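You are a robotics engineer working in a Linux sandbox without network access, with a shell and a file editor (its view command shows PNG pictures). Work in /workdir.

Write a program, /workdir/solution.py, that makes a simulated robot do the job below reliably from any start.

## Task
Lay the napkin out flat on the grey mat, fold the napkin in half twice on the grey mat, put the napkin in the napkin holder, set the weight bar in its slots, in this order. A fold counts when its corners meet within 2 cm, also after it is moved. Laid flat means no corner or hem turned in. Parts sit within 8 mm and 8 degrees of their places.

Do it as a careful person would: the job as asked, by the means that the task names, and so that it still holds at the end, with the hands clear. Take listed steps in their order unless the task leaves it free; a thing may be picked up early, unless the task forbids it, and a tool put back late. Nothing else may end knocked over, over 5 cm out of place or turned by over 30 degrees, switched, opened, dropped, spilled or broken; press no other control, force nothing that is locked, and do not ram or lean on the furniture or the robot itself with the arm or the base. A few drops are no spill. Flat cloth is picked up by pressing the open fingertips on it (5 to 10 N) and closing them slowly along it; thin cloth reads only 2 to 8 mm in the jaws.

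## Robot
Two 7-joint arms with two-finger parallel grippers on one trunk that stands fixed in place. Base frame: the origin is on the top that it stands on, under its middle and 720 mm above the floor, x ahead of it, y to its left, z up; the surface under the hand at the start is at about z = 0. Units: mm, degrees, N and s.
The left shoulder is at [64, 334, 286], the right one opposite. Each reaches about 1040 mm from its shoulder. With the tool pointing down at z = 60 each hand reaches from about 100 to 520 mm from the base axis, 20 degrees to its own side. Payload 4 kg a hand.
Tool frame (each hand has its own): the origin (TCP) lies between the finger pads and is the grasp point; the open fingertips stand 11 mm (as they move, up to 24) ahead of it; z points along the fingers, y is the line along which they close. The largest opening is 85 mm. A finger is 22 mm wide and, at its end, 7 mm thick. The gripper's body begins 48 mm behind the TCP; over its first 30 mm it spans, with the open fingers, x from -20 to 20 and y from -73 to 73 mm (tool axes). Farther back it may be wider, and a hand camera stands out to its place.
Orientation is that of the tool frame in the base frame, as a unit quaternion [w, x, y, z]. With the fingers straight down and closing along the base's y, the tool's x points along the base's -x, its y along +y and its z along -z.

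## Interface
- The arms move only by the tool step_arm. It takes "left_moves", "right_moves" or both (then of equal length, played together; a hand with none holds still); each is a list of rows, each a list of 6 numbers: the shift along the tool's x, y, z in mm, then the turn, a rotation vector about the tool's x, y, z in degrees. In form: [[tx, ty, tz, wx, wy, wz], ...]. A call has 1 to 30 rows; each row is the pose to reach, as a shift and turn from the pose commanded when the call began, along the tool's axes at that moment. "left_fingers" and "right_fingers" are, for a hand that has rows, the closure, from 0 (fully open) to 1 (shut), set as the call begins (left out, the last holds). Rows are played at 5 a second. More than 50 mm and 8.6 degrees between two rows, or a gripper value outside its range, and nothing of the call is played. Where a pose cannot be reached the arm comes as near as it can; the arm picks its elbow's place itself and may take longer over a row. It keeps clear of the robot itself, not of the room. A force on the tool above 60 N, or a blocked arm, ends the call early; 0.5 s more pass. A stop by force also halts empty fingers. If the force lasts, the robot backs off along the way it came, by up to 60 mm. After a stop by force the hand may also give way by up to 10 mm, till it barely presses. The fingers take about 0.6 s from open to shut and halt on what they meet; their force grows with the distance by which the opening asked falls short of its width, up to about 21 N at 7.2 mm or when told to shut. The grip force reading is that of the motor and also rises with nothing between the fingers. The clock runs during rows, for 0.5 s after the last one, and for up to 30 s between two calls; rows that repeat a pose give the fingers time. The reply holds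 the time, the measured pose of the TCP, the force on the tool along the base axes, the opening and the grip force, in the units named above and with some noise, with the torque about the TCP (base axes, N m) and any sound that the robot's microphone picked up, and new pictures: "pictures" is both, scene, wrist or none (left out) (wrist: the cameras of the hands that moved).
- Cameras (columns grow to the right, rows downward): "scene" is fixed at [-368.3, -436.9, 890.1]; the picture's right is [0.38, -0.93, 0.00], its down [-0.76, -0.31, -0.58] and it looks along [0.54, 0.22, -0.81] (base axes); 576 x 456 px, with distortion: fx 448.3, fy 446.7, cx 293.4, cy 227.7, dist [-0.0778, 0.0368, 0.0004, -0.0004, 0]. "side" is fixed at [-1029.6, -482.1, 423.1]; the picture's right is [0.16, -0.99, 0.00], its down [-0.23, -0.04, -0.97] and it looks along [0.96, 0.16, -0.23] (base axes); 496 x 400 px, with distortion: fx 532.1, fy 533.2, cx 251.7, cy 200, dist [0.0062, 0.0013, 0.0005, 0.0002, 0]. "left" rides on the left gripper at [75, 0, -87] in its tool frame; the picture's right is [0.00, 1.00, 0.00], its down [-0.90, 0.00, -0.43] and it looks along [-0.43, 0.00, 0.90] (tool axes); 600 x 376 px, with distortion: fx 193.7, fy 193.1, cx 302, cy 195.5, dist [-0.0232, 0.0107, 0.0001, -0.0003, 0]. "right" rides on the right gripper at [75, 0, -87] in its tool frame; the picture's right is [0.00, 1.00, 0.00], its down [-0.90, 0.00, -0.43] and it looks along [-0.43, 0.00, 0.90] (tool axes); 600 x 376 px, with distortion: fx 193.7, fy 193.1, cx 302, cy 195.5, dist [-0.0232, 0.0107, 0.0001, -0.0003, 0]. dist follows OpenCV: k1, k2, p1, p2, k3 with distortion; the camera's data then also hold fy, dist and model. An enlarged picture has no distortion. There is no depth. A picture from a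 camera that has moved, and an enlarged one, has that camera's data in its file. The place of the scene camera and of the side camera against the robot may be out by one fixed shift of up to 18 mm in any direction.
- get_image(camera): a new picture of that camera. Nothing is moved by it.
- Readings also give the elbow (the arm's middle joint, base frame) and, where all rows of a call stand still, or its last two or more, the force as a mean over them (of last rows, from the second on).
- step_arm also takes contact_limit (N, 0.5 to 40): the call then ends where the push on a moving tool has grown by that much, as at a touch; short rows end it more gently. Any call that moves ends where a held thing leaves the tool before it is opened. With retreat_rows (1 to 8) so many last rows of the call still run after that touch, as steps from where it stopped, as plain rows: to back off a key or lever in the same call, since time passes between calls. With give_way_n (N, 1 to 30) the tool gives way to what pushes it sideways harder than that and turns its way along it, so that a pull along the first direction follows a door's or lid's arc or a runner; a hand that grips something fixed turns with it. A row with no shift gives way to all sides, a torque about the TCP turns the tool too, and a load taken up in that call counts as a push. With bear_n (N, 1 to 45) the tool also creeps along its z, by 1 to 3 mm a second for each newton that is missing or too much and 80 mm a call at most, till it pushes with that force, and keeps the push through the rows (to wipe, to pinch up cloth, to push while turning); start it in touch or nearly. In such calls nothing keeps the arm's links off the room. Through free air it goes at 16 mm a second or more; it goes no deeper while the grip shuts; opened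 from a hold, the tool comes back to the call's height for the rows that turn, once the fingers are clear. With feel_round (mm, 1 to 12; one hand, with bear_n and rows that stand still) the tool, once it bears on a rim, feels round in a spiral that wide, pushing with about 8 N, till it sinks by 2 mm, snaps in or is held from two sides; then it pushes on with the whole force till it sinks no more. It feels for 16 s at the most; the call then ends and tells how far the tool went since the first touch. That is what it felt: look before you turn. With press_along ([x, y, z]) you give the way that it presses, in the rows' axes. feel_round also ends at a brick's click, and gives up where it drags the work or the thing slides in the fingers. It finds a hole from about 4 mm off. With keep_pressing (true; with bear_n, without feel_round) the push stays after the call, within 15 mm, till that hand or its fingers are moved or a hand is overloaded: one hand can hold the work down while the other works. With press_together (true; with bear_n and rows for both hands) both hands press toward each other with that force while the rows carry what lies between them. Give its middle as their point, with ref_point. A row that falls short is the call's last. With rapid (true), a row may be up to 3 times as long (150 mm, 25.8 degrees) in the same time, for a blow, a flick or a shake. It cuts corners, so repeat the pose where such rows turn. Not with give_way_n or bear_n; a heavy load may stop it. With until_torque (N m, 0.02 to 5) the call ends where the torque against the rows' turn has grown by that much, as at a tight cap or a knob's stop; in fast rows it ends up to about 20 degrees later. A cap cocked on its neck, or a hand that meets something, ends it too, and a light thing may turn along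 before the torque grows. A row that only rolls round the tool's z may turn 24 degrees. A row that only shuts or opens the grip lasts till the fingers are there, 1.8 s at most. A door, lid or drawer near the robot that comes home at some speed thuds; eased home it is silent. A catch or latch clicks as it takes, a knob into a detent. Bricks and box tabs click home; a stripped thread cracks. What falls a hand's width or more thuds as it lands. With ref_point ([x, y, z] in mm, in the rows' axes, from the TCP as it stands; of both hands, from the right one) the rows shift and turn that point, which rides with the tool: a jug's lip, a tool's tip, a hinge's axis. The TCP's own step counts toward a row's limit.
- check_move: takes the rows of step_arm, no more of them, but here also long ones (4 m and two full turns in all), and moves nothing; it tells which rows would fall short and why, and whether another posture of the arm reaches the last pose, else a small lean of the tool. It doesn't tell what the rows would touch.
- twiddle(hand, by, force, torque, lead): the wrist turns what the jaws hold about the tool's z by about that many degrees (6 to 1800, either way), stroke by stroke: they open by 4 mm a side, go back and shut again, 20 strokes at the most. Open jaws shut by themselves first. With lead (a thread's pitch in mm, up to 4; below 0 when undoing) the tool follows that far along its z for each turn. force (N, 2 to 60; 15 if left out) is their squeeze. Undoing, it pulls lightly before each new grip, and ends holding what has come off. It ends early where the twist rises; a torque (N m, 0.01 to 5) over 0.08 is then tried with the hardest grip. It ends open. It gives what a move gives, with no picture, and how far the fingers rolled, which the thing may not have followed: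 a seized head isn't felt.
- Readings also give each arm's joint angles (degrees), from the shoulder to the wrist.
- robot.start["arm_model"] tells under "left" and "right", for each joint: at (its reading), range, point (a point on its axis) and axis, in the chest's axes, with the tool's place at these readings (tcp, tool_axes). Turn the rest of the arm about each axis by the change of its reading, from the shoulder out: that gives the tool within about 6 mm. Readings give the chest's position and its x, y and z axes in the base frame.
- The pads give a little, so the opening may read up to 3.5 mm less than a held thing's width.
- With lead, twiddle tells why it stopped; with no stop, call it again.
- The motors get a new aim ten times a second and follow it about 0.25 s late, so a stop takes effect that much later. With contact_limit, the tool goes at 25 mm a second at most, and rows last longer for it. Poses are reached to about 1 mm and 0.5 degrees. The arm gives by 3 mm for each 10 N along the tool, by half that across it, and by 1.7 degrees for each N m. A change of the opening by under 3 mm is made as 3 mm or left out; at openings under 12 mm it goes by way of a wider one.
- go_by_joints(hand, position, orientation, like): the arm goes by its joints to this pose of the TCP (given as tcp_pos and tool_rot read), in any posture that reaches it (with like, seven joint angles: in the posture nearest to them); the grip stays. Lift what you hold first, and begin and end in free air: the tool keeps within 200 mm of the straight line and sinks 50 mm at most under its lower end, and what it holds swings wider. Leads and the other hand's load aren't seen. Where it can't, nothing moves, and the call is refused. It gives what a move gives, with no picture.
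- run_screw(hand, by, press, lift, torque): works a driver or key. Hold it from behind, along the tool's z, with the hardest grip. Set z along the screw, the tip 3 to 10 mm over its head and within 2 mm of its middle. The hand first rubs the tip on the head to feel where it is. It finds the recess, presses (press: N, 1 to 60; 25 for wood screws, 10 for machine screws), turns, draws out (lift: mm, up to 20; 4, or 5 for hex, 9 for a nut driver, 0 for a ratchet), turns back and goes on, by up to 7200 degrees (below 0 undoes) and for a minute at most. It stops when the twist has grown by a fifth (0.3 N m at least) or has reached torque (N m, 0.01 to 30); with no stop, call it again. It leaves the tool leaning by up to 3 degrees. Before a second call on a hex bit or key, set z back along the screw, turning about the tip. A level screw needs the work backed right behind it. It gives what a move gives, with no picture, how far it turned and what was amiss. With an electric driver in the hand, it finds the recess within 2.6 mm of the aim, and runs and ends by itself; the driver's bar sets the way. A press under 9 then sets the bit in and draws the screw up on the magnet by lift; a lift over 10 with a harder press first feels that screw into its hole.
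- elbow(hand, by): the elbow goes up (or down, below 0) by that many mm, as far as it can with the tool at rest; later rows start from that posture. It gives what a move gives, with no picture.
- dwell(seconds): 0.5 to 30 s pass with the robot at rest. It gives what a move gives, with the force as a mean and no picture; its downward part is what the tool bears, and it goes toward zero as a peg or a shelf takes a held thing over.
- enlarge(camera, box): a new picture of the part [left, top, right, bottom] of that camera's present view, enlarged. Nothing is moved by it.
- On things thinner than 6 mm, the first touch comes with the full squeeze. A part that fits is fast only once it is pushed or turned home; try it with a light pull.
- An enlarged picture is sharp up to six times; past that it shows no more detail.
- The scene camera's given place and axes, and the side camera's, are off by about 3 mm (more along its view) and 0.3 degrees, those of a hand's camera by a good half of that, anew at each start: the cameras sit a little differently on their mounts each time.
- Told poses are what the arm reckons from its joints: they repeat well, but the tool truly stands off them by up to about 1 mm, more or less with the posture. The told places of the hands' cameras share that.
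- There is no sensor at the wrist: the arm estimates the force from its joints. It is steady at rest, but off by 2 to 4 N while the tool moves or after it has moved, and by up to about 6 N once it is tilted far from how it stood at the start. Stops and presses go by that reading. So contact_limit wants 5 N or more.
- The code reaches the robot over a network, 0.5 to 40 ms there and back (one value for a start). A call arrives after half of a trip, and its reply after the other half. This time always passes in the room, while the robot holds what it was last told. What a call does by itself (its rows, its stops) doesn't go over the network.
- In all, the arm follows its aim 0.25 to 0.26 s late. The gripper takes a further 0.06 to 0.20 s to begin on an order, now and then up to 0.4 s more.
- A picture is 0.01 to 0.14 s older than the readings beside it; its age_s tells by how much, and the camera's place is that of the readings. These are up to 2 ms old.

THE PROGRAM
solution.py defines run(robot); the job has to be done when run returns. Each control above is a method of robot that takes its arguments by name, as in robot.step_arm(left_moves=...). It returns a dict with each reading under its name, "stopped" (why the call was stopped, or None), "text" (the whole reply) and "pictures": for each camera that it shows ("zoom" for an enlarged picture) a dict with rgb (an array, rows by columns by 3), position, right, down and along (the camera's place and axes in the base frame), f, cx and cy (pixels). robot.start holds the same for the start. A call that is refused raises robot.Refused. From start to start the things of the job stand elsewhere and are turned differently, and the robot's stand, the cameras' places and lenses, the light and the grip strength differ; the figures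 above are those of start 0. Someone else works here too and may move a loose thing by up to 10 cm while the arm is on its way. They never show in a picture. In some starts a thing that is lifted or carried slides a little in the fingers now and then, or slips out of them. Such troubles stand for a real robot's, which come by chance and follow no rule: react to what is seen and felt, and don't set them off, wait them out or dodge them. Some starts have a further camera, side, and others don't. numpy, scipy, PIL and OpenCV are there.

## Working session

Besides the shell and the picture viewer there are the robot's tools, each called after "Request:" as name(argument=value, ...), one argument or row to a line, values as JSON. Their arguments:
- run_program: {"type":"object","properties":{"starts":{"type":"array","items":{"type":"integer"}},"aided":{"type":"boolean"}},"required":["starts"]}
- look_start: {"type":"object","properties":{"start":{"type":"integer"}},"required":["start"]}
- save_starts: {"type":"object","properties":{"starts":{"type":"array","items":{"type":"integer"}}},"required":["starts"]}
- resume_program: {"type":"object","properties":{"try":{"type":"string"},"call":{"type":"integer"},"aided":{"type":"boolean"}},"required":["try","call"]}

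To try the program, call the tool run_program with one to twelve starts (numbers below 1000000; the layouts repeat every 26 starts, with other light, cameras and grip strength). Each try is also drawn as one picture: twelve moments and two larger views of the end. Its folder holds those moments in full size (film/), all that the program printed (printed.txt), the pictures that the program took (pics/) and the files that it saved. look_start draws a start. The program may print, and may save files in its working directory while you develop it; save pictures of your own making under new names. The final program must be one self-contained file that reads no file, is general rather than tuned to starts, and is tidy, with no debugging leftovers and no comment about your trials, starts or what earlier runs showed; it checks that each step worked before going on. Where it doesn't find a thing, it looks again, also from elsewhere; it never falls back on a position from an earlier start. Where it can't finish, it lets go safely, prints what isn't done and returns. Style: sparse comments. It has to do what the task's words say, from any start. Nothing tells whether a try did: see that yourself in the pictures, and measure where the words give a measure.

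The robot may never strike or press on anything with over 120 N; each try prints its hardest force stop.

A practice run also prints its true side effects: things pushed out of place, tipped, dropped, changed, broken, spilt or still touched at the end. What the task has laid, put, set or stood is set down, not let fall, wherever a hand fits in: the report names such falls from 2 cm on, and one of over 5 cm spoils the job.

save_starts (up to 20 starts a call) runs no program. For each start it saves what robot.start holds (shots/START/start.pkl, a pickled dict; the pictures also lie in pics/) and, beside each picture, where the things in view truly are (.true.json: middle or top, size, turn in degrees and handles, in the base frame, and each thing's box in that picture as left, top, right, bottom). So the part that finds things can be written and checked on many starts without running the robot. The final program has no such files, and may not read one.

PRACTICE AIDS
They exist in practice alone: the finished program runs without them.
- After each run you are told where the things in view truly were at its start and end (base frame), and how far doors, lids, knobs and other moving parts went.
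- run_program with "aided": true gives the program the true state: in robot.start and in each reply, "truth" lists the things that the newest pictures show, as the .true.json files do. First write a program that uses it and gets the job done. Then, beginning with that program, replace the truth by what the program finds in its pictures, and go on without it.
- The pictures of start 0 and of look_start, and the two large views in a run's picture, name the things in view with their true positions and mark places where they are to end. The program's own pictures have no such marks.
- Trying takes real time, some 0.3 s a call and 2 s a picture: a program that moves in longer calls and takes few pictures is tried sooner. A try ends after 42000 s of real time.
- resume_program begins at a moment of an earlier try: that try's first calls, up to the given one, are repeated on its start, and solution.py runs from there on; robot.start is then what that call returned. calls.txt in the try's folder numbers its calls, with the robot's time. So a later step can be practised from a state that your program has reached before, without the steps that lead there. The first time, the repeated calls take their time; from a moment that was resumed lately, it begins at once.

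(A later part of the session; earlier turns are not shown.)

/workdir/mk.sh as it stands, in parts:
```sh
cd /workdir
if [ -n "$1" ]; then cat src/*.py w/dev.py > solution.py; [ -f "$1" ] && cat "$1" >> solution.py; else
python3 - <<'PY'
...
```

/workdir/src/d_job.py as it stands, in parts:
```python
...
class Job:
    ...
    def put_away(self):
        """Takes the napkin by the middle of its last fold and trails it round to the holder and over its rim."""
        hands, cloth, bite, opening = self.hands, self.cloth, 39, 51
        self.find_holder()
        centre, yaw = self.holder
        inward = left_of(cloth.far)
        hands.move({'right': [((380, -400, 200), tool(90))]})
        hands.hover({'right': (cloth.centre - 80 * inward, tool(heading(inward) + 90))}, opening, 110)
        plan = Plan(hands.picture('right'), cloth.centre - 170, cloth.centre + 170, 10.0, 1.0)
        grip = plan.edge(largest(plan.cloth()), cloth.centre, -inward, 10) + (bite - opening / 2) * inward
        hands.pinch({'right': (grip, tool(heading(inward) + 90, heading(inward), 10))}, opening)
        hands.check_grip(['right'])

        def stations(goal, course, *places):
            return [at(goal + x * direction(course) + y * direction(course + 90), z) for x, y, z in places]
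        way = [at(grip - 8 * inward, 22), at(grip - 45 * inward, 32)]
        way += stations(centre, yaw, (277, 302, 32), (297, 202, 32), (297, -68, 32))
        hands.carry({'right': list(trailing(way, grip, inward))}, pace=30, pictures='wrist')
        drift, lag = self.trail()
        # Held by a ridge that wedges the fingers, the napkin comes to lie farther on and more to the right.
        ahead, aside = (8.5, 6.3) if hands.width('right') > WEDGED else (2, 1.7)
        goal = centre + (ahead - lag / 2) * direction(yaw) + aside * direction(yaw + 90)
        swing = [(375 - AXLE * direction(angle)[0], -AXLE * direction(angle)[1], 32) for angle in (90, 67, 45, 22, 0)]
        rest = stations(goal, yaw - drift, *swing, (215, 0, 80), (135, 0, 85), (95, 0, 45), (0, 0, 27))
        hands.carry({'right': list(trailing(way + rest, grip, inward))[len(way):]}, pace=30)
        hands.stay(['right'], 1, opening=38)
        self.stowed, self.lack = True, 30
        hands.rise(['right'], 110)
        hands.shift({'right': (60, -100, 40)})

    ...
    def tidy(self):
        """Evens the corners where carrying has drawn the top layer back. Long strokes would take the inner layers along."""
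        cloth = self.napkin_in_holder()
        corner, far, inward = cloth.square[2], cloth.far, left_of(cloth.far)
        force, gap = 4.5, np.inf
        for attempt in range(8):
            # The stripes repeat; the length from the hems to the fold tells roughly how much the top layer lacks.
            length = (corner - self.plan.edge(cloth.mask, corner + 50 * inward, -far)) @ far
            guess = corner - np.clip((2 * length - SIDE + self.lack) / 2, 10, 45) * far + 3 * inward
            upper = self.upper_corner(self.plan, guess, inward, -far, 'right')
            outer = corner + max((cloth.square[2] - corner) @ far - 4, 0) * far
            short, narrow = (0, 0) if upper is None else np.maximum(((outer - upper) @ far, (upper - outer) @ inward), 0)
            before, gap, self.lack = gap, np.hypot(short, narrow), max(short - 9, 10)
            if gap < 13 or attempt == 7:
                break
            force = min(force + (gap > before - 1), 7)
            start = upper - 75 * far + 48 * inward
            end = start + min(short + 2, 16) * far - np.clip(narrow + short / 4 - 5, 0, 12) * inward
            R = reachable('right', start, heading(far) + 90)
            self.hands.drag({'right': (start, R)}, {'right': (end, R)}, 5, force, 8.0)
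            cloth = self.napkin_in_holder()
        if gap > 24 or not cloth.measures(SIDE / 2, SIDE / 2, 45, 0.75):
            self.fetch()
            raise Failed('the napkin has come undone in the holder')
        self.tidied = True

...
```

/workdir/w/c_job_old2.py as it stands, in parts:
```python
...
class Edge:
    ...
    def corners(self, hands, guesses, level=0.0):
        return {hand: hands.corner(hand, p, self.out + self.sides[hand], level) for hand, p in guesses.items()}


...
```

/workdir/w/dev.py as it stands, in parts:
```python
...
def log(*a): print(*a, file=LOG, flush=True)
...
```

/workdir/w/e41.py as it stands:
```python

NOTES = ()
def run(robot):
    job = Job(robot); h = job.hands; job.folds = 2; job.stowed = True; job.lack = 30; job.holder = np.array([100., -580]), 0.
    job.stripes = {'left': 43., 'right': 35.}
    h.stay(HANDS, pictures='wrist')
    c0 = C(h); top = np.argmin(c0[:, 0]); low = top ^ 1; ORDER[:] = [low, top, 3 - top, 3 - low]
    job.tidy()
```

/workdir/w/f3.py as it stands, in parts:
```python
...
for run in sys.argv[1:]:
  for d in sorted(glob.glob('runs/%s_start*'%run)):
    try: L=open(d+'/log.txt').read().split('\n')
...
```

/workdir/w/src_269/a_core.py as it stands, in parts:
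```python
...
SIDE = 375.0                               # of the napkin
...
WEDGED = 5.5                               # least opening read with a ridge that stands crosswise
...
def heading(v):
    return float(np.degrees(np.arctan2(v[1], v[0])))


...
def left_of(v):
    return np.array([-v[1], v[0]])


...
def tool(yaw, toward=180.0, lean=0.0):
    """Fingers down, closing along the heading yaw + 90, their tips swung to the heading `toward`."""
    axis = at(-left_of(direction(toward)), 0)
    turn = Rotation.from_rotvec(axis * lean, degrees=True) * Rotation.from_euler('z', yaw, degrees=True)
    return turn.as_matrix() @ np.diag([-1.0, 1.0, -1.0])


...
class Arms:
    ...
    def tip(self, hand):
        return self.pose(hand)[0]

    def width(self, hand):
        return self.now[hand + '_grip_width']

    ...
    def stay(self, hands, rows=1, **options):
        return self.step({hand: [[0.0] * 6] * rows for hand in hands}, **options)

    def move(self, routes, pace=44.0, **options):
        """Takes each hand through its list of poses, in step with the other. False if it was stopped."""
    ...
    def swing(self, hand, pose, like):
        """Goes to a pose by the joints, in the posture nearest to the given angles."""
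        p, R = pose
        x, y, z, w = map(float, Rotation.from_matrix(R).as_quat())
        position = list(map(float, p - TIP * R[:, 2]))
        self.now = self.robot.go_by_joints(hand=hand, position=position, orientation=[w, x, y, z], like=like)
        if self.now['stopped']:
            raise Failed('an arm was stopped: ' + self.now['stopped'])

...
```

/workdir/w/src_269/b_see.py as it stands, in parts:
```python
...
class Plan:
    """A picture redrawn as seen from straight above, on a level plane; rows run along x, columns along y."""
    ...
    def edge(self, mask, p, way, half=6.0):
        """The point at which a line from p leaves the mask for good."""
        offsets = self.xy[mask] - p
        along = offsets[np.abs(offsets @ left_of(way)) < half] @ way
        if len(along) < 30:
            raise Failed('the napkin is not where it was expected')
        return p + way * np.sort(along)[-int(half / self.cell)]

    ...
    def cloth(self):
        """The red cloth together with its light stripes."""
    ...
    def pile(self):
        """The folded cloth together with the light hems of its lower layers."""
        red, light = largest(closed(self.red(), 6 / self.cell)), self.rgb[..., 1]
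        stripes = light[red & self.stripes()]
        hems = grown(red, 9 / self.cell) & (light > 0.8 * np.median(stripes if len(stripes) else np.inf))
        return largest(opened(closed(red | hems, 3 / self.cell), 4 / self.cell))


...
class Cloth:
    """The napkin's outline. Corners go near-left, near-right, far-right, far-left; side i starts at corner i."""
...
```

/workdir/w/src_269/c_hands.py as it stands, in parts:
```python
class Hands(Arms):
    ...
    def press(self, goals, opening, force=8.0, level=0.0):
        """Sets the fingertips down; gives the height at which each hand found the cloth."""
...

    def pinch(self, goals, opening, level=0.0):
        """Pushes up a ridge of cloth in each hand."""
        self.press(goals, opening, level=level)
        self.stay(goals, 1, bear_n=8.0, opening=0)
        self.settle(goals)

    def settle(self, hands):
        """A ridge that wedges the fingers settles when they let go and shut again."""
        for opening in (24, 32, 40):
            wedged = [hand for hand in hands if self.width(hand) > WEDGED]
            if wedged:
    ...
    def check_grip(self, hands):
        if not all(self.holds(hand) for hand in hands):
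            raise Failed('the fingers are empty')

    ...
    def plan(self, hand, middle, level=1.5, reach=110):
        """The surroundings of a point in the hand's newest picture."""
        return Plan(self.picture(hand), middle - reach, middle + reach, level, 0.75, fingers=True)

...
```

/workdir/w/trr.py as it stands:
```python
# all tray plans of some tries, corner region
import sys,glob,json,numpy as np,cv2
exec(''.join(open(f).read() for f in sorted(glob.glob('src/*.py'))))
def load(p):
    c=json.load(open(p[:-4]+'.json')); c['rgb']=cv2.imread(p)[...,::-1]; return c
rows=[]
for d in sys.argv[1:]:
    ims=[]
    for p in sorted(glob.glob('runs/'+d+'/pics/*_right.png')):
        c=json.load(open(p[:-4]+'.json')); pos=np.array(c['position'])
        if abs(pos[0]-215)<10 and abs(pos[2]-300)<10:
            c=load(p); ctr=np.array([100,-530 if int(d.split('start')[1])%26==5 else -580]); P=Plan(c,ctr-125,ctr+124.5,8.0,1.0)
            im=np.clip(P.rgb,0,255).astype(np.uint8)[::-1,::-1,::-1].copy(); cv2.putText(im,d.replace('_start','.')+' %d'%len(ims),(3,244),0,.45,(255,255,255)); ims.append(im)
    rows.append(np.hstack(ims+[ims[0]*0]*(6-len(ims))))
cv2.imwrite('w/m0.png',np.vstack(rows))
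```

View /workdir/w/m0.png

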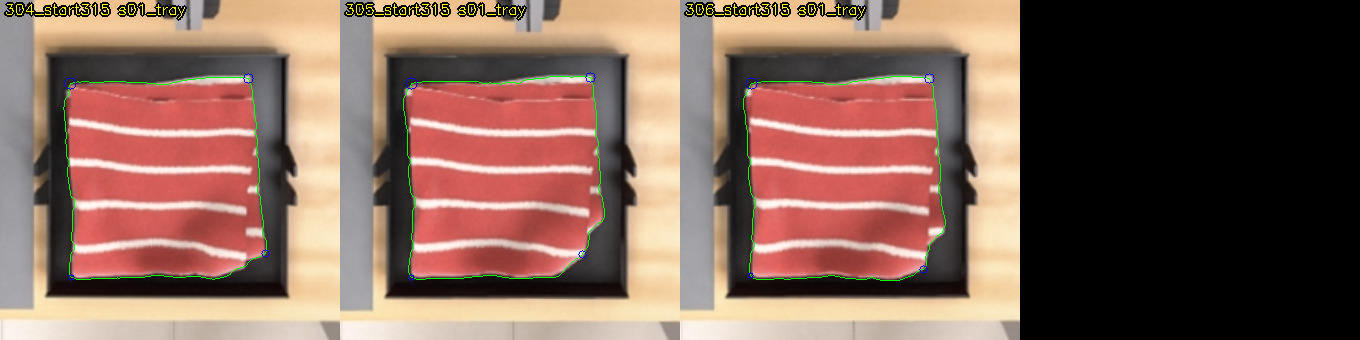

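```bash
cd /workdir && cp -r src w/src_284 2>/dev/null; python3 - <<'E'
p='src/d_job.py'; s=open(p).read()
s=s.replace("""        hands.pinch({'right': (grip, tool(heading(inward) + 90, heading(inward), 10))}, opening)
        hands.check_grip(['right'])

        def stations""","""        hands.pinch({'right': (grip, tool(heading(inward) + 90, heading(inward), 10))}, opening, openings=())
        for lean in (-10, -18):
            if hands.width('right') > WEDGED:
                hands.stay(['right'], 1, opening=24)
                hands.move({'right': [(hands.tip('right') + (0, 0, 2), tool(heading(inward) + 90, heading(inward), lean))]})
                hands.stay(['right'], 1, opening=0)
        hands.check_grip(['right'])

        def stations""")
s=s.replace("(215, 0, 80), (135, 0, 85), (95, 0, 45), (0, 0, 27))","(215, 0, 80), (100, 0, 85), (115, 0, 36), (0, 0, 27))")
s=s.replace("""            if gap < 13 or attempt == 7:
                break
            force = min(force + (gap > before - 1), 7)""","""            stuck = gap > before - 1
            if gap < (13 if stuck else 10) or attempt == 7:
                break
            force = min(force + stuck, 7)""")
open(p,'w').write(s)
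p='src/c_hands.py'; s=open(p).read()
s=s.replace('''    def pinch(self, goals, opening, level=0.0):
        """Pushes up a ridge of cloth in each hand."""
        self.press(goals, opening, level=level)
        self.stay(goals, 1, bear_n=8.0, opening=0)
        self.settle(goals)

    def settle(self, hands):
        """A ridge that wedges the fingers settles when they let go and shut again."""
        for opening in (24, 32, 40):
''','''    def pinch(self, goals, opening, level=0.0, openings=(24, 32, 40)):
        """Pushes up a ridge of cloth in each hand."""
        self.press(goals, opening, level=level)
        self.stay(goals, 1, bear_n=8.0, opening=0)
        self.settle(goals, openings)

    def settle(self, hands, openings):
        """A ridge that wedges the fingers settles when they let go and shut again."""
        for opening in openings:
''')
open(p,'w').write(s)
p='w/dev.py'; s=open(p).read()
s=s.replace("def pinch(self, goals, opening, level=0.0):","def pinch(self, goals, opening, level=0.0, openings=(24, 32, 40)):").replace("    self.settle(goals)\n","    self.settle(goals, openings)\n")
open(p,'w').write(s)
E
diff -r src w/src_284 | head -60; python3 w/trr.py 284_start320 284_start321; sed -n 128,138p runs/284_start320/calls.txt; sh mk.sh w/e41.py
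```

```text
diff -r src/c_hands.py w/src_284/c_hands.py
30c30
<     def pinch(self, goals, opening, level=0.0, openings=(24, 32, 40)):
---
>     def pinch(self, goals, opening, level=0.0):
34c34
<         self.settle(goals, openings)
---
>         self.settle(goals)
36c36
<     def settle(self, hands, openings):
---
>     def settle(self, hands):
38c38
<         for opening in openings:
---
>         for opening in (24, 32, 40):
diff -r src/d_job.py w/src_284/d_job.py
395,400c395
<         hands.pinch({'right': (grip, tool(heading(inward) + 90, heading(inward), 10))}, opening, openings=())
<         for lean in (-10, -18):
<             if hands.width('right') > WEDGED:
<                 hands.stay(['right'], 1, opening=24)
<                 hands.move({'right': [(hands.tip('right') + (0, 0, 2), tool(heading(inward) + 90, heading(inward), lean))]})
<                 hands.stay(['right'], 1, opening=0)
---
>         hands.pinch({'right': (grip, tool(heading(inward) + 90, heading(inward), 10))}, opening)
413c408
<         rest = stations(goal, yaw - drift, *swing, (215, 0, 80), (100, 0, 85), (115, 0, 36), (0, 0, 27))
---
>         rest = stations(goal, yaw - drift, *swing, (215, 0, 80), (135, 0, 85), (95, 0, 45), (0, 0, 27))
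439,440c434
<             stuck = gap > before - 1
<             if gap < (13 if stuck else 10) or attempt == 7:
---
>             if gap < 13 or attempt == 7:
442c436
<             force = min(force + stuck, 7)
---
>             force = min(force + (gap > before - 1), 7)
128 237.2 s step_arm
129 242.3 s step_arm
130 247.8 s step_arm
131 248.9 s step_arm
132 249.8 s step_arm
133 251.7 s step_arm
134 256.0 s step_arm
135 257.3 s step_arm
136 262.7 s go_by_joints
137 266.4 s step_arm
138 268.0 s step_arm
1550 solution.py
```

View /workdir/w/m0.png

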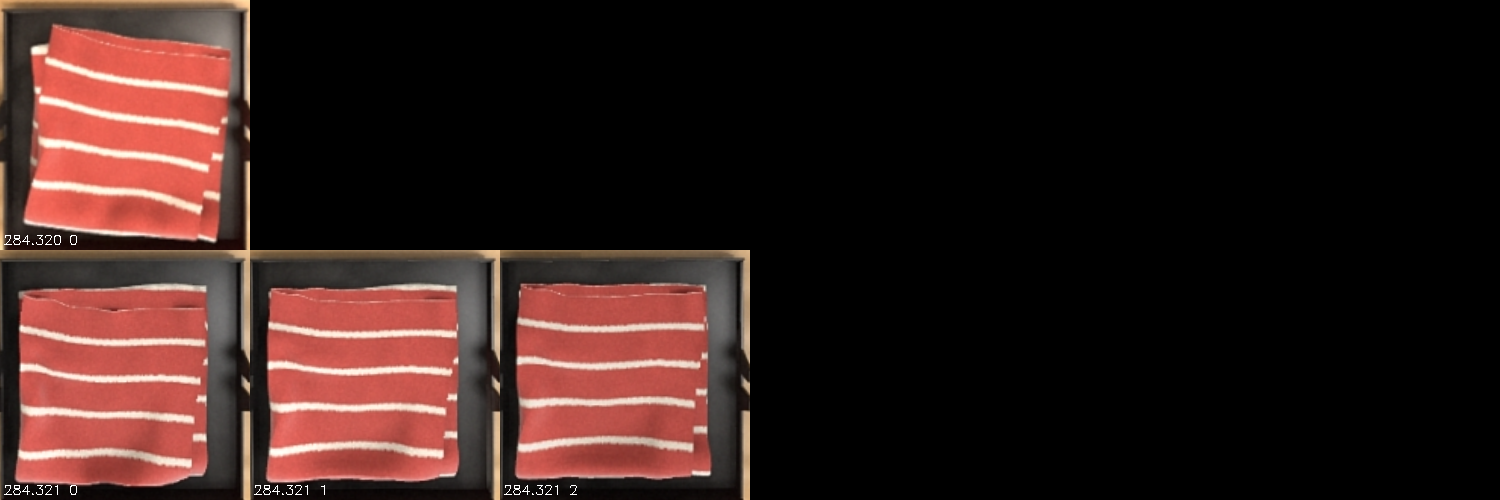

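Request:
resume_program(
  try="284_start320",
  call=134,
  aided=true,
)

```text
start 320: the program ran to its end; ended at 257 s after 2 calls; force stops 0; side effects: none; picture: runs/307_start320/film.png
truly, at the start (base frame, mm): napkin middle [208.0, -118.0, 11.0], its own corners [[108.0, 52.0, 1.0], [57.0, -217.0, 1.0], [187.0, -249.0, 6.0], [298.0, 14.0, 1.0]], 52% lying open; grey mat top [182.0, -180.0, 0.0], turned -90.0 degrees; napkin holder top [100.0, -580.0, 4.0], turned -90.0 degrees; weight bar middle [275.0, -477.0, 17.0], turned -91.0 degrees; napkin holder middle [100.0, -580.0, 21.0], turned -90.0 degrees
truly, at the end (base frame, mm): napkin middle [94.0, -583.0, 7.0], its own corners [[179.0, -669.0, 5.0], [167.0, -685.0, 6.0], [177.0, -685.0, 6.0], [179.0, -676.0, 5.0]], 27% lying open; grey mat top [182.0, -180.0, 0.0], turned -90.0 degrees; napkin holder top [100.0, -580.0, 4.0], turned -90.0 degrees; weight bar middle [597.0, -570.0, 17.0], turned 89.0 degrees; napkin holder middle [100.0, -580.0, 21.0], turned -90.0 degrees
```

```bash
cd /workdir && cut -c1-220 runs/307_*/log.txt; cat > w/pk.py <<'E'
# last survey (packet on the mat) and the one before, for many tries: python3 w/pk.py out cols RUN...
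import sys,glob,json,numpy as np,cv2
exec(''.join(open(f).read() for f in sorted(glob.glob('src/*.py'))))
def load(p):
    c=json.load(open(p[:-4]+'.json')); c['rgb']=cv2.imread(p)[...,::-1]; return c
tiles=[]; cols=int(sys.argv[2])
for run in sys.argv[3:]:
  for d in sorted(glob.glob('runs/%s*'%run)):
    ps=[p for p in sorted(glob.glob(d+'/pics/*zoom*.png')) if abs(json.load(open(p[:-4]+'.json'))['position'][2]-520)<15]
    if not ps: continue
    P=Plan(load(ps[-1]),np.array([185,-135]),np.array([444.5,124.5]),6.0,1.0)
    im=np.clip(P.rgb,0,255).astype(np.uint8)[::-1,::-1,::-1].copy(); cv2.putText(im,d[5:].replace('_start','.'),(3,14),0,.45,(0,0,0)); tiles.append(im)
tiles+=[tiles[0]*0]*(-len(tiles)%cols)
cv2.imwrite(sys.argv[1],np.vstack([np.hstack(tiles[i:i+cols]) for i in range(0,len(tiles),cols)]))
E
python3 w/pk.py w/m0.png 6 284_
```

```text
run:1            t256.7 r754 l[380,-10,396] F[0,-2,2] w84.8 r[236,-601,169] F[-1,-1,-1] w0.0 | [[179,-669,5],[167,-685,6],[177,-685,6],[179,-676,5]] 0.27 27.0
look:1           t257.4 r755 l[380,-10,396] F[0,-2,2] w84.8 r[236,-600,168] F[0,-1,-1] w0.0 | [[179,-669,5],[167,-685,6],[177,-685,6],[179,-676,5]] 0.27 27.0
   TRAY middle [  91.  -587.8] turn -6.0 len [196.0, 186.0, 180.0, 198.0] sides [199.0, 187.0, 180.0, 201.0] area 0.273 truth [94.0, -583.0, 7.0]
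   TRUE folds 2 open 0.27 top 27.0 mid [94.0, -583.0, 7.0] d03 7 d12 10 spread 20.0 [[179,-669,5],[167,-685,6],[177,-685,6],[179,-676,5]]
   EDGE [ 180. -635.] 174 [ -11.7 -614.9]
  U f3 r est-guess [10, -8] err [-2, -3] stripe 35.0
```

View /workdir/w/m0.png

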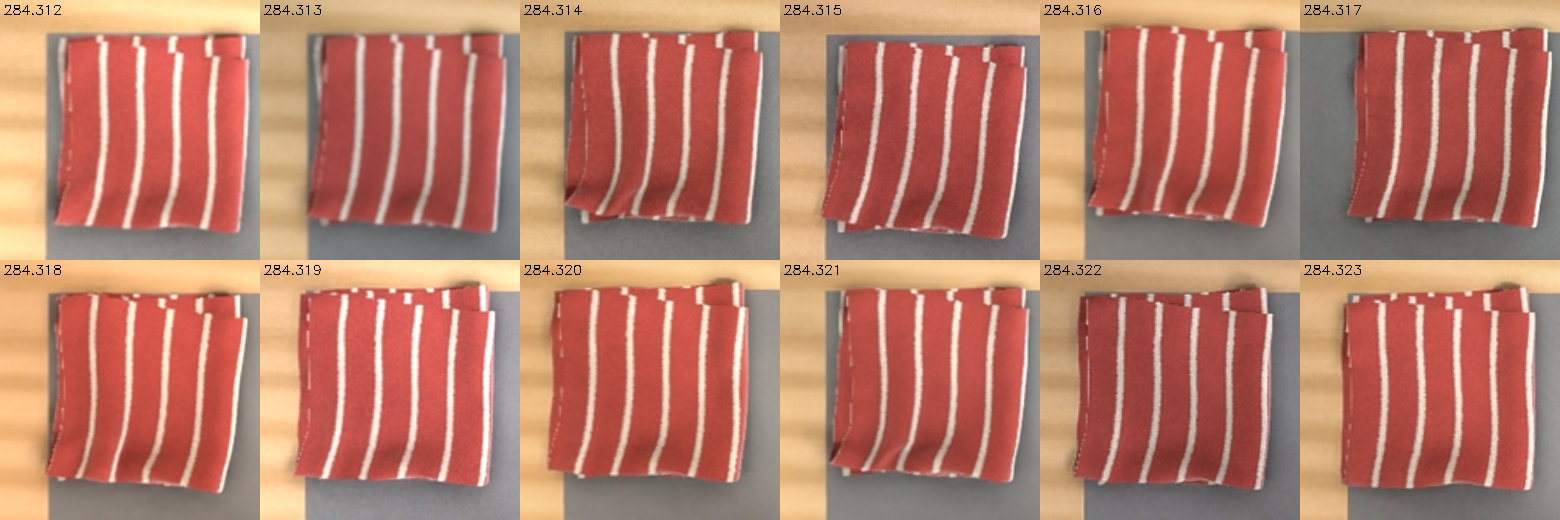

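```bash
cd /workdir && sed -n 1,200p src/b_see.py
```

```text
def project(picture, points):
    axes = np.array([picture['right'], picture['down'], picture['along']], float)
    q = (np.asarray(points, float) - picture['position']) @ axes.T
    x, y = (q[..., i] / np.maximum(q[..., 2], 1e-3) for i in (0, 1))
    if picture.get('dist') is not None:
        k1, k2, p1, p2, k3 = picture['dist']
        r2 = np.minimum(x * x + y * y, 6.0)
        k = 1 + r2 * (k1 + r2 * (k2 + r2 * k3))
        x, y = (x * k + 2 * p1 * x * y + p2 * (r2 + 2 * x * x), y * k + p1 * (r2 + 2 * y * y) + 2 * p2 * x * y)
    return np.stack([picture['cx'] + picture['f'] * x, picture['cy'] + picture.get('fy', picture['f']) * y], -1)


def disc(radius):
    return cv2.getStructuringElement(cv2.MORPH_ELLIPSE, (2 * int(radius) + 1,) * 2)


def opened(mask, radius):
    return cv2.morphologyEx(mask.astype(np.uint8), cv2.MORPH_OPEN, disc(radius)) > 0


def closed(mask, radius):
    return cv2.morphologyEx(mask.astype(np.uint8), cv2.MORPH_CLOSE, disc(radius)) > 0


def grown(mask, radius):
    return cv2.dilate(mask.astype(np.uint8), disc(radius)) > 0


def largest(mask):
    count, labels, stats, _ = cv2.connectedComponentsWithStats(mask.astype(np.uint8))
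    return labels == 1 + np.argmax(stats[1:, cv2.CC_STAT_AREA]) if count > 1 else mask


class Plan:
    """A picture redrawn as seen from straight above, on a level plane; rows run along x, columns along y."""

    def __init__(self, picture, low, high, z=0.0, cell=1.5, fingers=False):
        self.low, self.cell = np.array(low, float), cell
        x, y = np.meshgrid(np.arange(low[0], high[0], cell), np.arange(low[1], high[1], cell), indexing='ij')
        self.xy = np.stack([x, y], -1)
        uv = project(picture, np.stack([x, y, np.full_like(x, z)], -1)).astype(np.float32)
        height, width = picture['rgb'].shape[:2]
        self.seen = self.clear = (uv > 1).all(-1) & (uv < [width - 2, height - 2]).all(-1)
        if fingers:
            u, v = (uv - [picture['cx'], picture['cy']]).transpose(2, 0, 1) / picture['f']
            self.clear = self.seen & ((v < 0.05) | (np.abs(u) > 0.6 + v))
        self.rgb = cv2.remap(np.asarray(picture['rgb'], np.float32), uv[..., 0], uv[..., 1], cv2.INTER_LINEAR,
                             borderMode=cv2.BORDER_REPLICATE) + 4

    def outline(self, mask):
        contours, _ = cv2.findContours(mask.astype(np.uint8), cv2.RETR_EXTERNAL, cv2.CHAIN_APPROX_NONE)
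        return max(contours, key=len)[:, 0, ::-1] * self.cell + self.low

    def wood(self):
        """About one on the wooden top, about zero on everything grey, black or red."""
        yellow = cv2.GaussianBlur(self.rgb[..., 1] - self.rgb[..., 2], (0, 0), 0.7)
        low, high = np.percentile(yellow[self.seen], (15, 92))
        return np.clip((yellow - low) / max(high - low, 10), 0, 0.8) / 0.8

    def moved(self, values, by):
        shift = np.float32([[1, 0, by[1] / self.cell], [0, 1, by[0] / self.cell]])
        return cv2.warpAffine(values, shift, values.shape[1::-1], borderMode=cv2.BORDER_REPLICATE)

    def corner(self, mask, guess, outward, reach=45.0):
        """The mask's corner near a guess and the directions of its two hems, the clockwise one first."""
        contours, _ = cv2.findContours(mask.astype(np.uint8), cv2.RETR_EXTERNAL, cv2.CHAIN_APPROX_NONE)
        cells = np.concatenate([np.zeros((0, 2), int)] + [c[:, 0, ::-1] for c in contours if len(c) > 80])
        points = cells[~grown(~self.clear, 5 / self.cell)[tuple(cells.T)]] * self.cell + self.low
        near = points[np.linalg.norm(points - guess, axis=1) < reach]
        if len(near) < 20:
            return None
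        tip = near[np.argmax(near @ outward)]
        away = np.linalg.norm(points - tip, axis=1)
        lines = []
        for side in (1, -1):
            hem = points[(away > 7) & (away < 36) & (side * (points - tip) @ left_of(outward) > 0)]
            if len(hem) < 10:
                return None
            line = cv2.fitLine(hem.astype(np.float32), cv2.DIST_HUBER, 1.0, 0.01, 0.01)[:, 0].astype(float)
            lines.append((line[2:], line[:2] * np.sign(line[:2] @ (line[2:] - tip))))
        (a, u), (b, v) = lines
        if abs(u @ v) > 0.6:
            return None
        crossing = a + np.linalg.solve(np.array([u, -v]).T, b - a)[0] * u
        return (crossing if np.linalg.norm(crossing - tip) < 8 else tip), u, v

    def edge(self, mask, p, way, half=6.0):
        """The point at which a line from p leaves the mask for good."""
        offsets = self.xy[mask] - p
        along = offsets[np.abs(offsets @ left_of(way)) < half] @ way
        if len(along) < 30:
            raise Failed('the napkin is not where it was expected')
        return p + way * np.sort(along)[-int(half / self.cell)]

    def stripes(self):
        return opened(self.cloth() & ~self.red(), 1.5 / self.cell)

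    def first_stripe(self, p, way):
        """How far from p the middle of the first stripe lies that crosses a line, or None."""
        offsets = self.xy[self.stripes()] - p
        along = offsets[(np.abs(offsets @ left_of(way)) < 8) & (offsets @ way > 22) & (offsets @ way < 75)] @ way
        if len(along) * self.cell ** 2 < 50:
            return None
        return np.median(along[along < np.percentile(along, 5) + 10])

    def top_corner(self, guess, along, across, stripe):
        """The uppermost layer's corner, told by where its first stripe ends; both directions point inward."""
        lengths, widths = np.arange(50, -35, -1.0), np.arange(-24, 24.1, 0.5)
        cells = (guess + lengths[:, None, None] * along + (stripe + widths[:, None]) * across - self.low) / self.cell
        i, j = cells.astype(np.float32).transpose(2, 0, 1)
        rows = cv2.remap(self.stripes().astype(np.uint8), j, i, cv2.INTER_NEAREST) > 0
        if not rows[0].any():
            return None
        track = [min(widths[rows[0]], key=abs)]
        for row in rows:
            near = widths[row & (np.abs(widths - track[-1]) < 8)]
            if len(near) < 6:
                break
            track.append(near.mean())
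            if len(track) > 9 and abs(track[-1] - track[-5]) > 2.8:
                del track[-2:]
                break
        return guess + lengths[len(track) - 2] * along + track[-4] * across if len(track) > 8 else None

    def even(self, mask):
        """Whether the stripes run the same way all over the cloth."""
        slope = np.stack(np.gradient(cv2.GaussianBlur(np.log(self.rgb[..., 1]), (0, 0), 1.5 / self.cell)), -1)
        depth = cv2.distanceTransform(mask.astype(np.uint8), cv2.DIST_L2, 5) * self.cell
        slope *= (depth > 16)[..., None]
        ways = np.linalg.eigh(np.einsum('ijk,ijl->kl', slope, slope))[1]
        along, across = (cv2.blur((slope @ way) ** 2, (int(60 / self.cell),) * 2) for way in ways.T)
        return (along < 0.7 * across)[depth > 36].all()

    def red(self):
        r, g, b = np.log(cv2.GaussianBlur(self.rgb, (0, 0), 0.7)).transpose(2, 0, 1)
        return (r + b - 2 * g > 0.26) & (r - g > 0.3) & (r > np.log(35)) & self.seen

    def cloth(self):
        """The red cloth together with its light stripes."""
        red = opened(self.red(), 1)
        if not red.any():
            return red
        r, g, b = cv2.GaussianBlur(self.rgb, (0, 0), 0.7).transpose(2, 0, 1).copy()
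        spread = 6 / self.cell
        shade = cv2.GaussianBlur(r * red, (0, 0), spread) / (cv2.GaussianBlur(red.astype(np.float32), (0, 0), spread) + 1e-6)
        stripes = b > 1.2 * cv2.morphologyEx(b, cv2.MORPH_OPEN, disc(10 / self.cell))
        stripes &= grown(red, 10 / self.cell) & self.seen & (r > 0.88 * shade)
        inner = stripes & closed(red, 6 / self.cell)
        stripes &= g / b < 1.07 * np.median((g / b)[inner if inner.any() else red])
        return opened(closed(red | stripes, 4.5 / self.cell), 4.5 / self.cell)

    def pile(self):
        """The folded cloth together with the light hems of its lower layers."""
        red, light = largest(closed(self.red(), 6 / self.cell)), self.rgb[..., 1]
        stripes = light[red & self.stripes()]
        hems = grown(red, 9 / self.cell) & (light > 0.8 * np.median(stripes if len(stripes) else np.inf))
        return largest(opened(closed(red | hems, 3 / self.cell), 4 / self.cell))


class Box:
    """A rectangle that stands out by being wooden, or by not being so."""

    def __init__(self, length, width, wooden=False):
        self.half, self.wooden = np.array([length, width]) / 2, wooden
        self.size = np.linalg.norm(self.half)

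    def scores(self, plan, yaws):
        values = (plan.wood() if self.wooden else 1 - plan.wood()).astype(np.float32)
        half = int((self.size + 10) / plan.cell)
        grid = np.stack(np.mgrid[-half:half + 1, -half:half + 1], -1) * plan.cell
        for yaw in yaws:
            inside = (self.half - np.abs(grid @ np.array([direction(yaw), direction(yaw + 90)]).T)).min(-1)
            shape = np.clip(inside / plan.cell + 0.5, 0, 1).astype(np.float32)
            kernel = shape - cv2.GaussianBlur(shape, (0, 0), 5 / plan.cell)
            yield cv2.filter2D(values, -1, kernel / (kernel * shape).sum())


class Bar:
    """A light shaft with a crosspiece at each end or, fallen over, with the knob on its left.
    Each part differs in colour from both of its flanks."""
    size = 128.0

    def __init__(self, fallen=False):
        self.fallen = fallen
        self.height, self.period = (19, 360) if fallen else (10, 180)

    def scores(self, plan, yaws):
        light = (plan.rgb[..., 1] > 0.33 * np.percentile(plan.rgb[plan.seen][:, 1], 75)) & plan.seen & ~plan.red()
        colour = cv2.GaussianBlur(np.log(plan.rgb + 20), (0, 0), 1.2 / plan.cell)
        colour = 3 * colour - 2 * colour.mean(-1, keepdims=True)

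        def line(flank):
            a, b = (colour - plan.moved(colour, side * flank) for side in (1, -1))
            a, b, between = (np.sqrt(np.einsum('ijk,ijk->ij', c, c)) for c in (a, b, a - b))
            return np.tanh(1.5 * np.maximum(a + b - between, 0)) * light
        for yaw in yaws:
            u, v = direction(yaw), direction(yaw + 90)
            shaft, cross = line((5 + 2 * plan.cell) * v), line(((12 if self.fallen else 3.3) + 2 * plan.cell) * u)
            shaft = sum(plan.moved(shaft, t * u) for t in (-18, -6, 6, 18)) / 4
            places = ((0, -15), (0, -23)) if self.fallen else product((124.7, -124.7), (10, -10))
```

```bash
cd /workdir && cat > w/wd.py <<'E'
# pile width against true lateral offset, first tray picture of aided tries
import sys,glob,json,re,numpy as np,cv2,os
exec(''.join(open(f).read() for f in sorted(glob.glob('src/*.py'))))
def load(p):
    c=json.load(open(p[:-4]+'.json')); c['rgb']=cv2.imread(p)[...,::-1]; return c
out=[]
for run in sys.argv[1:]:
  for d in sorted(glob.glob('runs/%s_start*'%run)):
    if not os.path.exists(d+'/log.txt'): continue
    L=open(d+'/log.txt').read().split('\n'); T=[]
    for i,l in enumerate(L):
        if 'TRAY' in l:
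            for m in L[i+1:i+3]:
                if 'TRUE' in m: T.append(np.array(eval(m[m.index('[['):]),float)[:,:2]); break
    ps=[p for p in sorted(glob.glob(d+'/pics/*_right.png')) if np.abs(np.array(json.load(open(p[:-4]+'.json'))['position'])[[0,2]]-[215,300]).max()<10]
    for k,(p,c) in enumerate(zip(ps,T)):
        pic=load(p); ctr=np.array(pic['position'][:2])-[115,-20]
        P=Plan(pic,ctr-170,ctr+170,8.0,1.0); cl=Cloth(P,P.pile()&(np.abs(P.xy-ctr)<113).all(-1))
        corner,far,inward=cl.square[2],cl.far,left_of(cl.far)
        b,a=np.array([far,inward])@(P.xy[cl.mask]-corner).T
        W=np.ptp(a[(b>-50)&(b<-20)])
        out.append((W,(c[0]-c[1])@inward,(c[3]-c[1])@inward,(c[2]-c[1])@inward,(c[1]-corner)@inward,(c[0]-corner)@inward,d[5:],k))
out.sort(key=lambda o:-o[5])
for o in out[:22]: print('W %.0f c0-c1 %.0f c3-c1 %.0f c2-c1 %.0f narrow %.0f c0in %.0f'%o[:6],*o[6:])
A=np.array([o[:6] for o in out]); print(len(A),A.mean(0).round(1),A.std(0).round(1),np.corrcoef(A[:,0],A[:,5])[0,1],np.polyfit(A[:,0]-187,A[:,5],1))
print(np.sort(A[:,0])[-25:].round())
E
python3 w/wd.py 209 216 224 240 258 264 307
```

```text
W 203 c0-c1 4 c3-c1 -8 c2-c1 2 narrow 12 c0in 16 209_start179 1
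W 203 c0-c1 -1 c3-c1 -10 c2-c1 -0 narrow 15 c0in 15 209_start179 0
W 197 c0-c1 6 c3-c1 -5 c2-c1 -2 narrow 7 c0in 14 224_start218 1
W 211 c0-c1 17 c3-c1 10 c2-c1 1 narrow -4 c0in 13 307_start320 0
W 197 c0-c1 8 c3-c1 1 c2-c1 -4 narrow 5 c0in 13 224_start221 0
W 195 c0-c1 8 c3-c1 -3 c2-c1 -0 narrow 6 c0in 13 224_start218 0
W 196 c0-c1 12 c3-c1 1 c2-c1 3 narrow 1 c0in 13 224_start225 1
W 203 c0-c1 11 c3-c1 9 c2-c1 1 narrow 2 c0in 13 240_start240 0
W 195 c0-c1 7 c3-c1 -5 c2-c1 -2 narrow 6 c0in 13 224_start225 2
W 201 c0-c1 10 c3-c1 8 c2-c1 2 narrow 3 c0in 13 240_start240 1
W 206 c0-c1 2 c3-c1 -9 c2-c1 5 narrow 11 c0in 13 224_start222 3
W 196 c0-c1 2 c3-c1 -7 c2-c1 0 narrow 10 c0in 12 224_start223 1
W 199 c0-c1 10 c3-c1 3 c2-c1 1 narrow 2 c0in 12 258_start281 1
W 194 c0-c1 5 c3-c1 -4 c2-c1 1 narrow 7 c0in 12 224_start223 0
W 207 c0-c1 1 c3-c1 -10 c2-c1 5 narrow 11 c0in 12 224_start222 2
W 197 c0-c1 14 c3-c1 3 c2-c1 5 narrow -2 c0in 12 224_start225 0
W 198 c0-c1 0 c3-c1 -9 c2-c1 -1 narrow 11 c0in 11 224_start217 3
W 191 c0-c1 5 c3-c1 -1 c2-c1 3 narrow 6 c0in 11 264_start291 1
W 189 c0-c1 8 c3-c1 2 c2-c1 6 narrow 3 c0in 11 264_start291 0
W 198 c0-c1 9 c3-c1 2 c2-c1 1 narrow 2 c0in 11 258_start281 2
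W 197 c0-c1 8 c3-c1 1 c2-c1 0 narrow 3 c0in 11 258_start281 3
W 206 c0-c1 -0 c3-c1 -11 c2-c1 4 narrow 11 c0in 11 224_start222 1
177 [196.2   0.8  -4.3   0.5   5.3   6.2] [3.3 4.8 4.3 2.8 4.  3.9] 0.2746210946500444 [0.32237319 3.20367029]
[199. 199. 200. 200. 200. 200. 200. 200. 200. 200. 201. 201. 201. 201.
 201. 202. 203. 203. 203. 203. 206. 206. 207. 207. 211.]
```

```bash
cd /workdir && python3 - <<'E'
p='src/d_job.py'; s=open(p).read()
s=s.replace("""            before, gap, self.lack = gap,""","""            # Where the lower half shows along the other side, the top layer juts out over its corners.
            width = np.ptp([self.plan.edge(cloth.mask, corner - 35 * far, side * inward, 15) @ inward for side in (1, -1)])
            if width - narrow > SIDE / 2 + 14:
                narrow = SIDE / 2 + 4 - width + narrow
            before, gap, self.lack = gap,""")
s=s.replace("np.clip(narrow + short / 4 - 5, 0, 12) * inward","np.clip(narrow + short / 4 - 5, -14 * (narrow < 0), 12) * inward")
open(p,'w').write(s)
E
sh mk.sh w/e41.py
```

```text
1554 solution.py
```

Request:
resume_program(
  try="284_start320",
  call=134,
  aided=true,
)

```text
start 320: the program ran to its end; ended at 257 s after 2 calls; force stops 0; side effects: none; picture: runs/308_start320/film.png
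truly, at the start (base frame, mm): napkin middle [208.0, -118.0, 11.0], its own corners [[108.0, 52.0, 1.0], [57.0, -217.0, 1.0], [187.0, -249.0, 6.0], [298.0, 14.0, 1.0]], 52% lying open; grey mat top [182.0, -180.0, 0.0], turned -90.0 degrees; napkin holder top [100.0, -580.0, 4.0], turned -90.0 degrees; weight bar middle [275.0, -477.0, 17.0], turned -91.0 degrees; napkin holder middle [100.0, -580.0, 21.0], turned -90.0 degrees
truly, at the end (base frame, mm): napkin middle [94.0, -583.0, 7.0], its own corners [[179.0, -669.0, 5.0], [167.0, -685.0, 6.0], [177.0, -685.0, 6.0], [179.0, -676.0, 5.0]], 27% lying open; grey mat top [182.0, -180.0, 0.0], turned -90.0 degrees; napkin holder top [100.0, -580.0, 4.0], turned -90.0 degrees; weight bar middle [597.0, -570.0, 17.0], turned 89.0 degrees; napkin holder middle [100.0, -580.0, 21.0], turned -90.0 degrees
```

```bash
cd /workdir && grep "TRUE\|EDGE\| U " runs/308_*/log.txt | cut -c1-200; python3 w/trr.py 308_start320
```

```text
   TRUE folds 2 open 0.27 top 27.0 mid [94.0, -583.0, 7.0] d03 7 d12 10 spread 20.0 [[179,-669,5],[167,-685,6],[177,-685,6],[179,-676,5]]
   EDGE [ 180. -638.] 174 [ -12.  -617.3]
  U f3 r est-guess [11, -5] err [-2, -2] stripe 35.0
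   EDGE [ 140. -684.] 84 [ 160.6 -485.4]
   EDGE [ 140. -684.] -96 [ 139.4 -685.6]
```

View /workdir/w/m0.png

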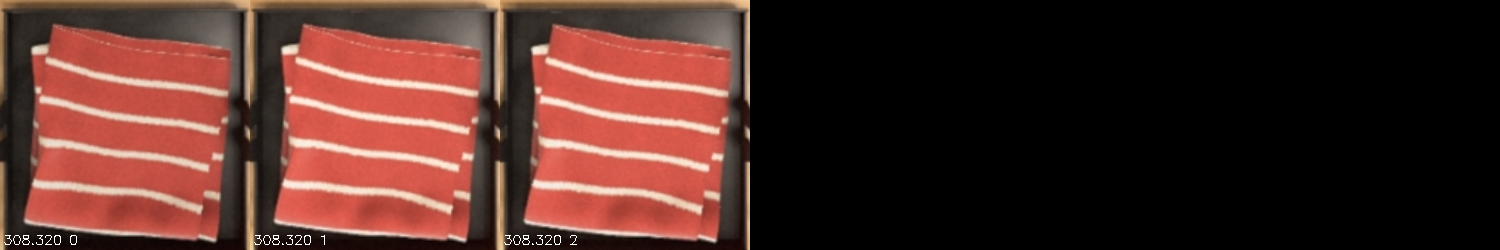

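```bash
cd /workdir && python3 - <<'E'
s=open('w/wd.py').read()
s=s.replace("W=np.ptp(a[(b>-50)&(b<-20)])","W=np.ptp([P.edge(cl.mask, corner - 35 * far, side * inward, 15) @ inward for side in (1, -1)])")
s=s.replace("out.sort(key=lambda o:-o[5])","out.sort(key=lambda o:-(o[0]-max(o[4],0)))")
open('w/wd.py','w').write(s)
E
python3 w/wd.py 209 216 224 240 258 264 307 | head -20
```

```text
W 207 c0-c1 17 c3-c1 10 c2-c1 1 narrow -4 c0in 13 307_start320 0
W 200 c0-c1 11 c3-c1 9 c2-c1 1 narrow 2 c0in 13 240_start240 0
W 197 c0-c1 -8 c3-c1 6 c2-c1 4 narrow -3 c0in -11 240_start250 0
W 196 c0-c1 11 c3-c1 4 c2-c1 3 narrow -1 c0in 9 258_start281 0
W 199 c0-c1 10 c3-c1 8 c2-c1 2 narrow 3 c0in 13 240_start240 1
W 197 c0-c1 10 c3-c1 3 c2-c1 1 narrow 2 c0in 12 258_start281 1
W 196 c0-c1 9 c3-c1 2 c2-c1 1 narrow 2 c0in 11 258_start281 2
W 205 c0-c1 -1 c3-c1 -11 c2-c1 5 narrow 10 c0in 10 224_start222 0
W 196 c0-c1 -9 c3-c1 6 c2-c1 2 narrow 2 c0in -8 240_start250 1
W 194 c0-c1 14 c3-c1 3 c2-c1 5 narrow -2 c0in 12 224_start225 0
W 194 c0-c1 7 c3-c1 1 c2-c1 1 narrow -1 c0in 6 224_start210 0
W 194 c0-c1 5 c3-c1 2 c2-c1 4 narrow 1 c0in 6 264_start296 1
W 196 c0-c1 8 c3-c1 1 c2-c1 0 narrow 3 c0in 11 258_start281 3
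W 193 c0-c1 2 c3-c1 -4 c2-c1 2 narrow -0 c0in 2 240_start248 1
W 204 c0-c1 -0 c3-c1 -11 c2-c1 4 narrow 11 c0in 11 224_start222 1
W 194 c0-c1 3 c3-c1 -3 c2-c1 3 narrow 1 c0in 4 240_start243 0
W 204 c0-c1 1 c3-c1 -10 c2-c1 5 narrow 11 c0in 12 224_start222 2
W 195 c0-c1 3 c3-c1 -3 c2-c1 1 narrow 2 c0in 5 240_start243 1
W 193 c0-c1 -0 c3-c1 -3 c2-c1 1 narrow 0 c0in 0 264_start260 2
W 203 c0-c1 2 c3-c1 -9 c2-c1 5 narrow 11 c0in 13 224_start222 3
```

```bash
cd /workdir && python3 - <<'E'
p='src/d_job.py'; s=open(p).read()
s=s.replace("""            if width - narrow > SIDE / 2 + 14:
                narrow = SIDE / 2 + 4 - width + narrow""","""            if width - narrow > SIDE / 2 + 10:
                narrow += SIDE / 2 - width""")
open(p,'w').write(s)
E
sh mk.sh w/e41.py
```

```text
1554 solution.py
```

Request:
resume_program(
  try="284_start320",
  call=134,
  aided=true,
)

```text
start 320: the program ran to its end; ended at 333 s after 48 calls; force stops 0; side effects: none; picture: runs/309_start320/film.png
truly, at the start (base frame, mm): napkin middle [208.0, -118.0, 11.0], its own corners [[108.0, 52.0, 1.0], [57.0, -217.0, 1.0], [187.0, -249.0, 6.0], [298.0, 14.0, 1.0]], 52% lying open; grey mat top [182.0, -180.0, 0.0], turned -90.0 degrees; napkin holder top [100.0, -580.0, 4.0], turned -90.0 degrees; weight bar middle [275.0, -477.0, 17.0], turned -91.0 degrees; napkin holder middle [100.0, -580.0, 21.0], turned -90.0 degrees
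truly, at the end (base frame, mm): napkin middle [96.0, -582.0, 8.0], its own corners [[180.0, -669.0, 5.0], [186.0, -666.0, 7.0], [179.0, -685.0, 9.0], [179.0, -676.0, 5.0]], 26% lying open; grey mat top [182.0, -180.0, 0.0], turned -90.0 degrees; napkin holder top [100.0, -580.0, 4.0], turned -90.0 degrees; weight bar middle [597.0, -570.0, 17.0], turned 89.0 degrees; napkin holder middle [100.0, -580.0, 21.0], turned -90.0 degrees
```

```bash
cd /workdir && grep "TRUE\|EDGE\| U " runs/309_*/log.txt | cut -c1-200; python3 w/trr.py 309_start320
```

```text
   TRUE folds 2 open 0.27 top 27.0 mid [94.0, -583.0, 7.0] d03 7 d12 10 spread 20.0 [[179,-669,5],[167,-685,6],[177,-685,6],[179,-676,5]]
   EDGE [ 180. -638.] 174 [ -12.1 -616.5]
  U f3 r est-guess [11, -5] err [-1, -2] stripe 35.0
   EDGE [ 140. -683.] 84 [ 161.3 -485.7]
   EDGE [ 140. -683.] -96 [ 139.3 -685.6]
   TRUE folds 2 open 0.26 top 27.0 mid [95.0, -581.0, 8.0] d03 7 d12 11 spread 15.6 [[180,-669,5],[178,-673,8],[177,-684,8],[179,-676,5]]
   EDGE [ 180. -638.] 174 [  -8.7 -616.9]
  U f3 r est-guess [12, -5] err [-2, -16] stripe 35.0
   EDGE [ 140. -683.] 84 [ 161.4 -485.5]
   EDGE [ 140. -683.] -96 [ 138.6 -692.2]
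   TRUE folds 2 open 0.26 top 28.0 mid [96.0, -581.0, 8.0] d03 7 d12 22 spread 21.8 [[180,-669,5],[183,-663,8],[178,-684,11],[179,-676,5]]
   EDGE [ 180. -638.] 174 [  -9.1 -616.8]
  U f3 r est-guess [11, -5] err [-8, -25] stripe 35.0
   EDGE [ 140. -683.] 84 [ 161.4 -485.5]
   EDGE [ 140. -683.] -96 [ 138.6 -692.2]
   TRUE folds 2 open 0.27 top 29.0 mid [96.0, -580.0, 8.0] d03 7 d12 32 spread 31.9 [[180,-669,5],[188,-653,8],[178,-683,12],[179,-676,5]]
   EDGE [ 180. -638.] 174 [  -7.  -617.1]
  U f3 r est-guess [20, 24] err [-3, -6] stripe 35.0
   EDGE [ 140. -683.] 84 [ 161.4 -485.3]
   EDGE [ 140. -683.] -96 [ 138.9 -689.4]
   TRUE folds 2 open 0.26 top 27.0 mid [96.0, -582.0, 8.0] d03 8 d12 18 spread 18.3 [[180,-669,5],[184,-668,7],[178,-685,10],[179,-677,5]]
   EDGE [ 180. -638.] 174 [  -8.1 -616.9]
  U f3 r est-guess [12, -6] err [-8, -22] stripe 35.0
   EDGE [ 140. -683.] 84 [ 161.3 -485.9]
   EDGE [ 140. -683.] -96 [ 138.6 -692.3]
   TRUE folds 2 open 0.27 top 27.0 mid [96.0, -581.0, 8.0] d03 7 d12 26 spread 26.2 [[180,-669,5],[186,-660,9],[178,-685,9],[179,-676,5]]
   EDGE [ 180. -638.] 174 [  -7.  -617.1]
  U f3 r est-guess [12, -6] err [-9, -30] stripe 35.0
   EDGE [ 140. -683.] 84 [ 161.4 -485.4]
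   EDGE [ 140. -683.] -96 [ 138.6 -692.4]
   TRUE folds 2 open 0.27 top 31.0 mid [96.0, -580.0, 8.0] d03 7 d12 35 spread 34.8 [[180,-669,5],[189,-652,9],[178,-685,9],[179,-676,5]]
   EDGE [ 180. -638.] 174 [  -6.7 -617.1]
  U f3 r est-guess [22, 25] err [-3, -6] stripe 35.0
   EDGE [ 140. -683.] 84 [ 161.3 -486.4]
   EDGE [ 140. -683.] -96 [ 138.6 -692.4]
   TRUE folds 2 open 0.26 top 27.0 mid [96.0, -582.0, 8.0] d03 7 d12 20 spread 20.3 [[180,-669,5],[186,-666,7],[179,-685,9],[179,-676,5]]
   EDGE [ 180. -638.] 174 [  -6.7 -617.1]
  U f3 r est-guess [13, -6] err [-9, -24] stripe 35.0
   EDGE [ 140. -683.] 84 [ 161.4 -485.4]
   EDGE [ 140. -683.] -96 [ 138.6 -692.4]
```

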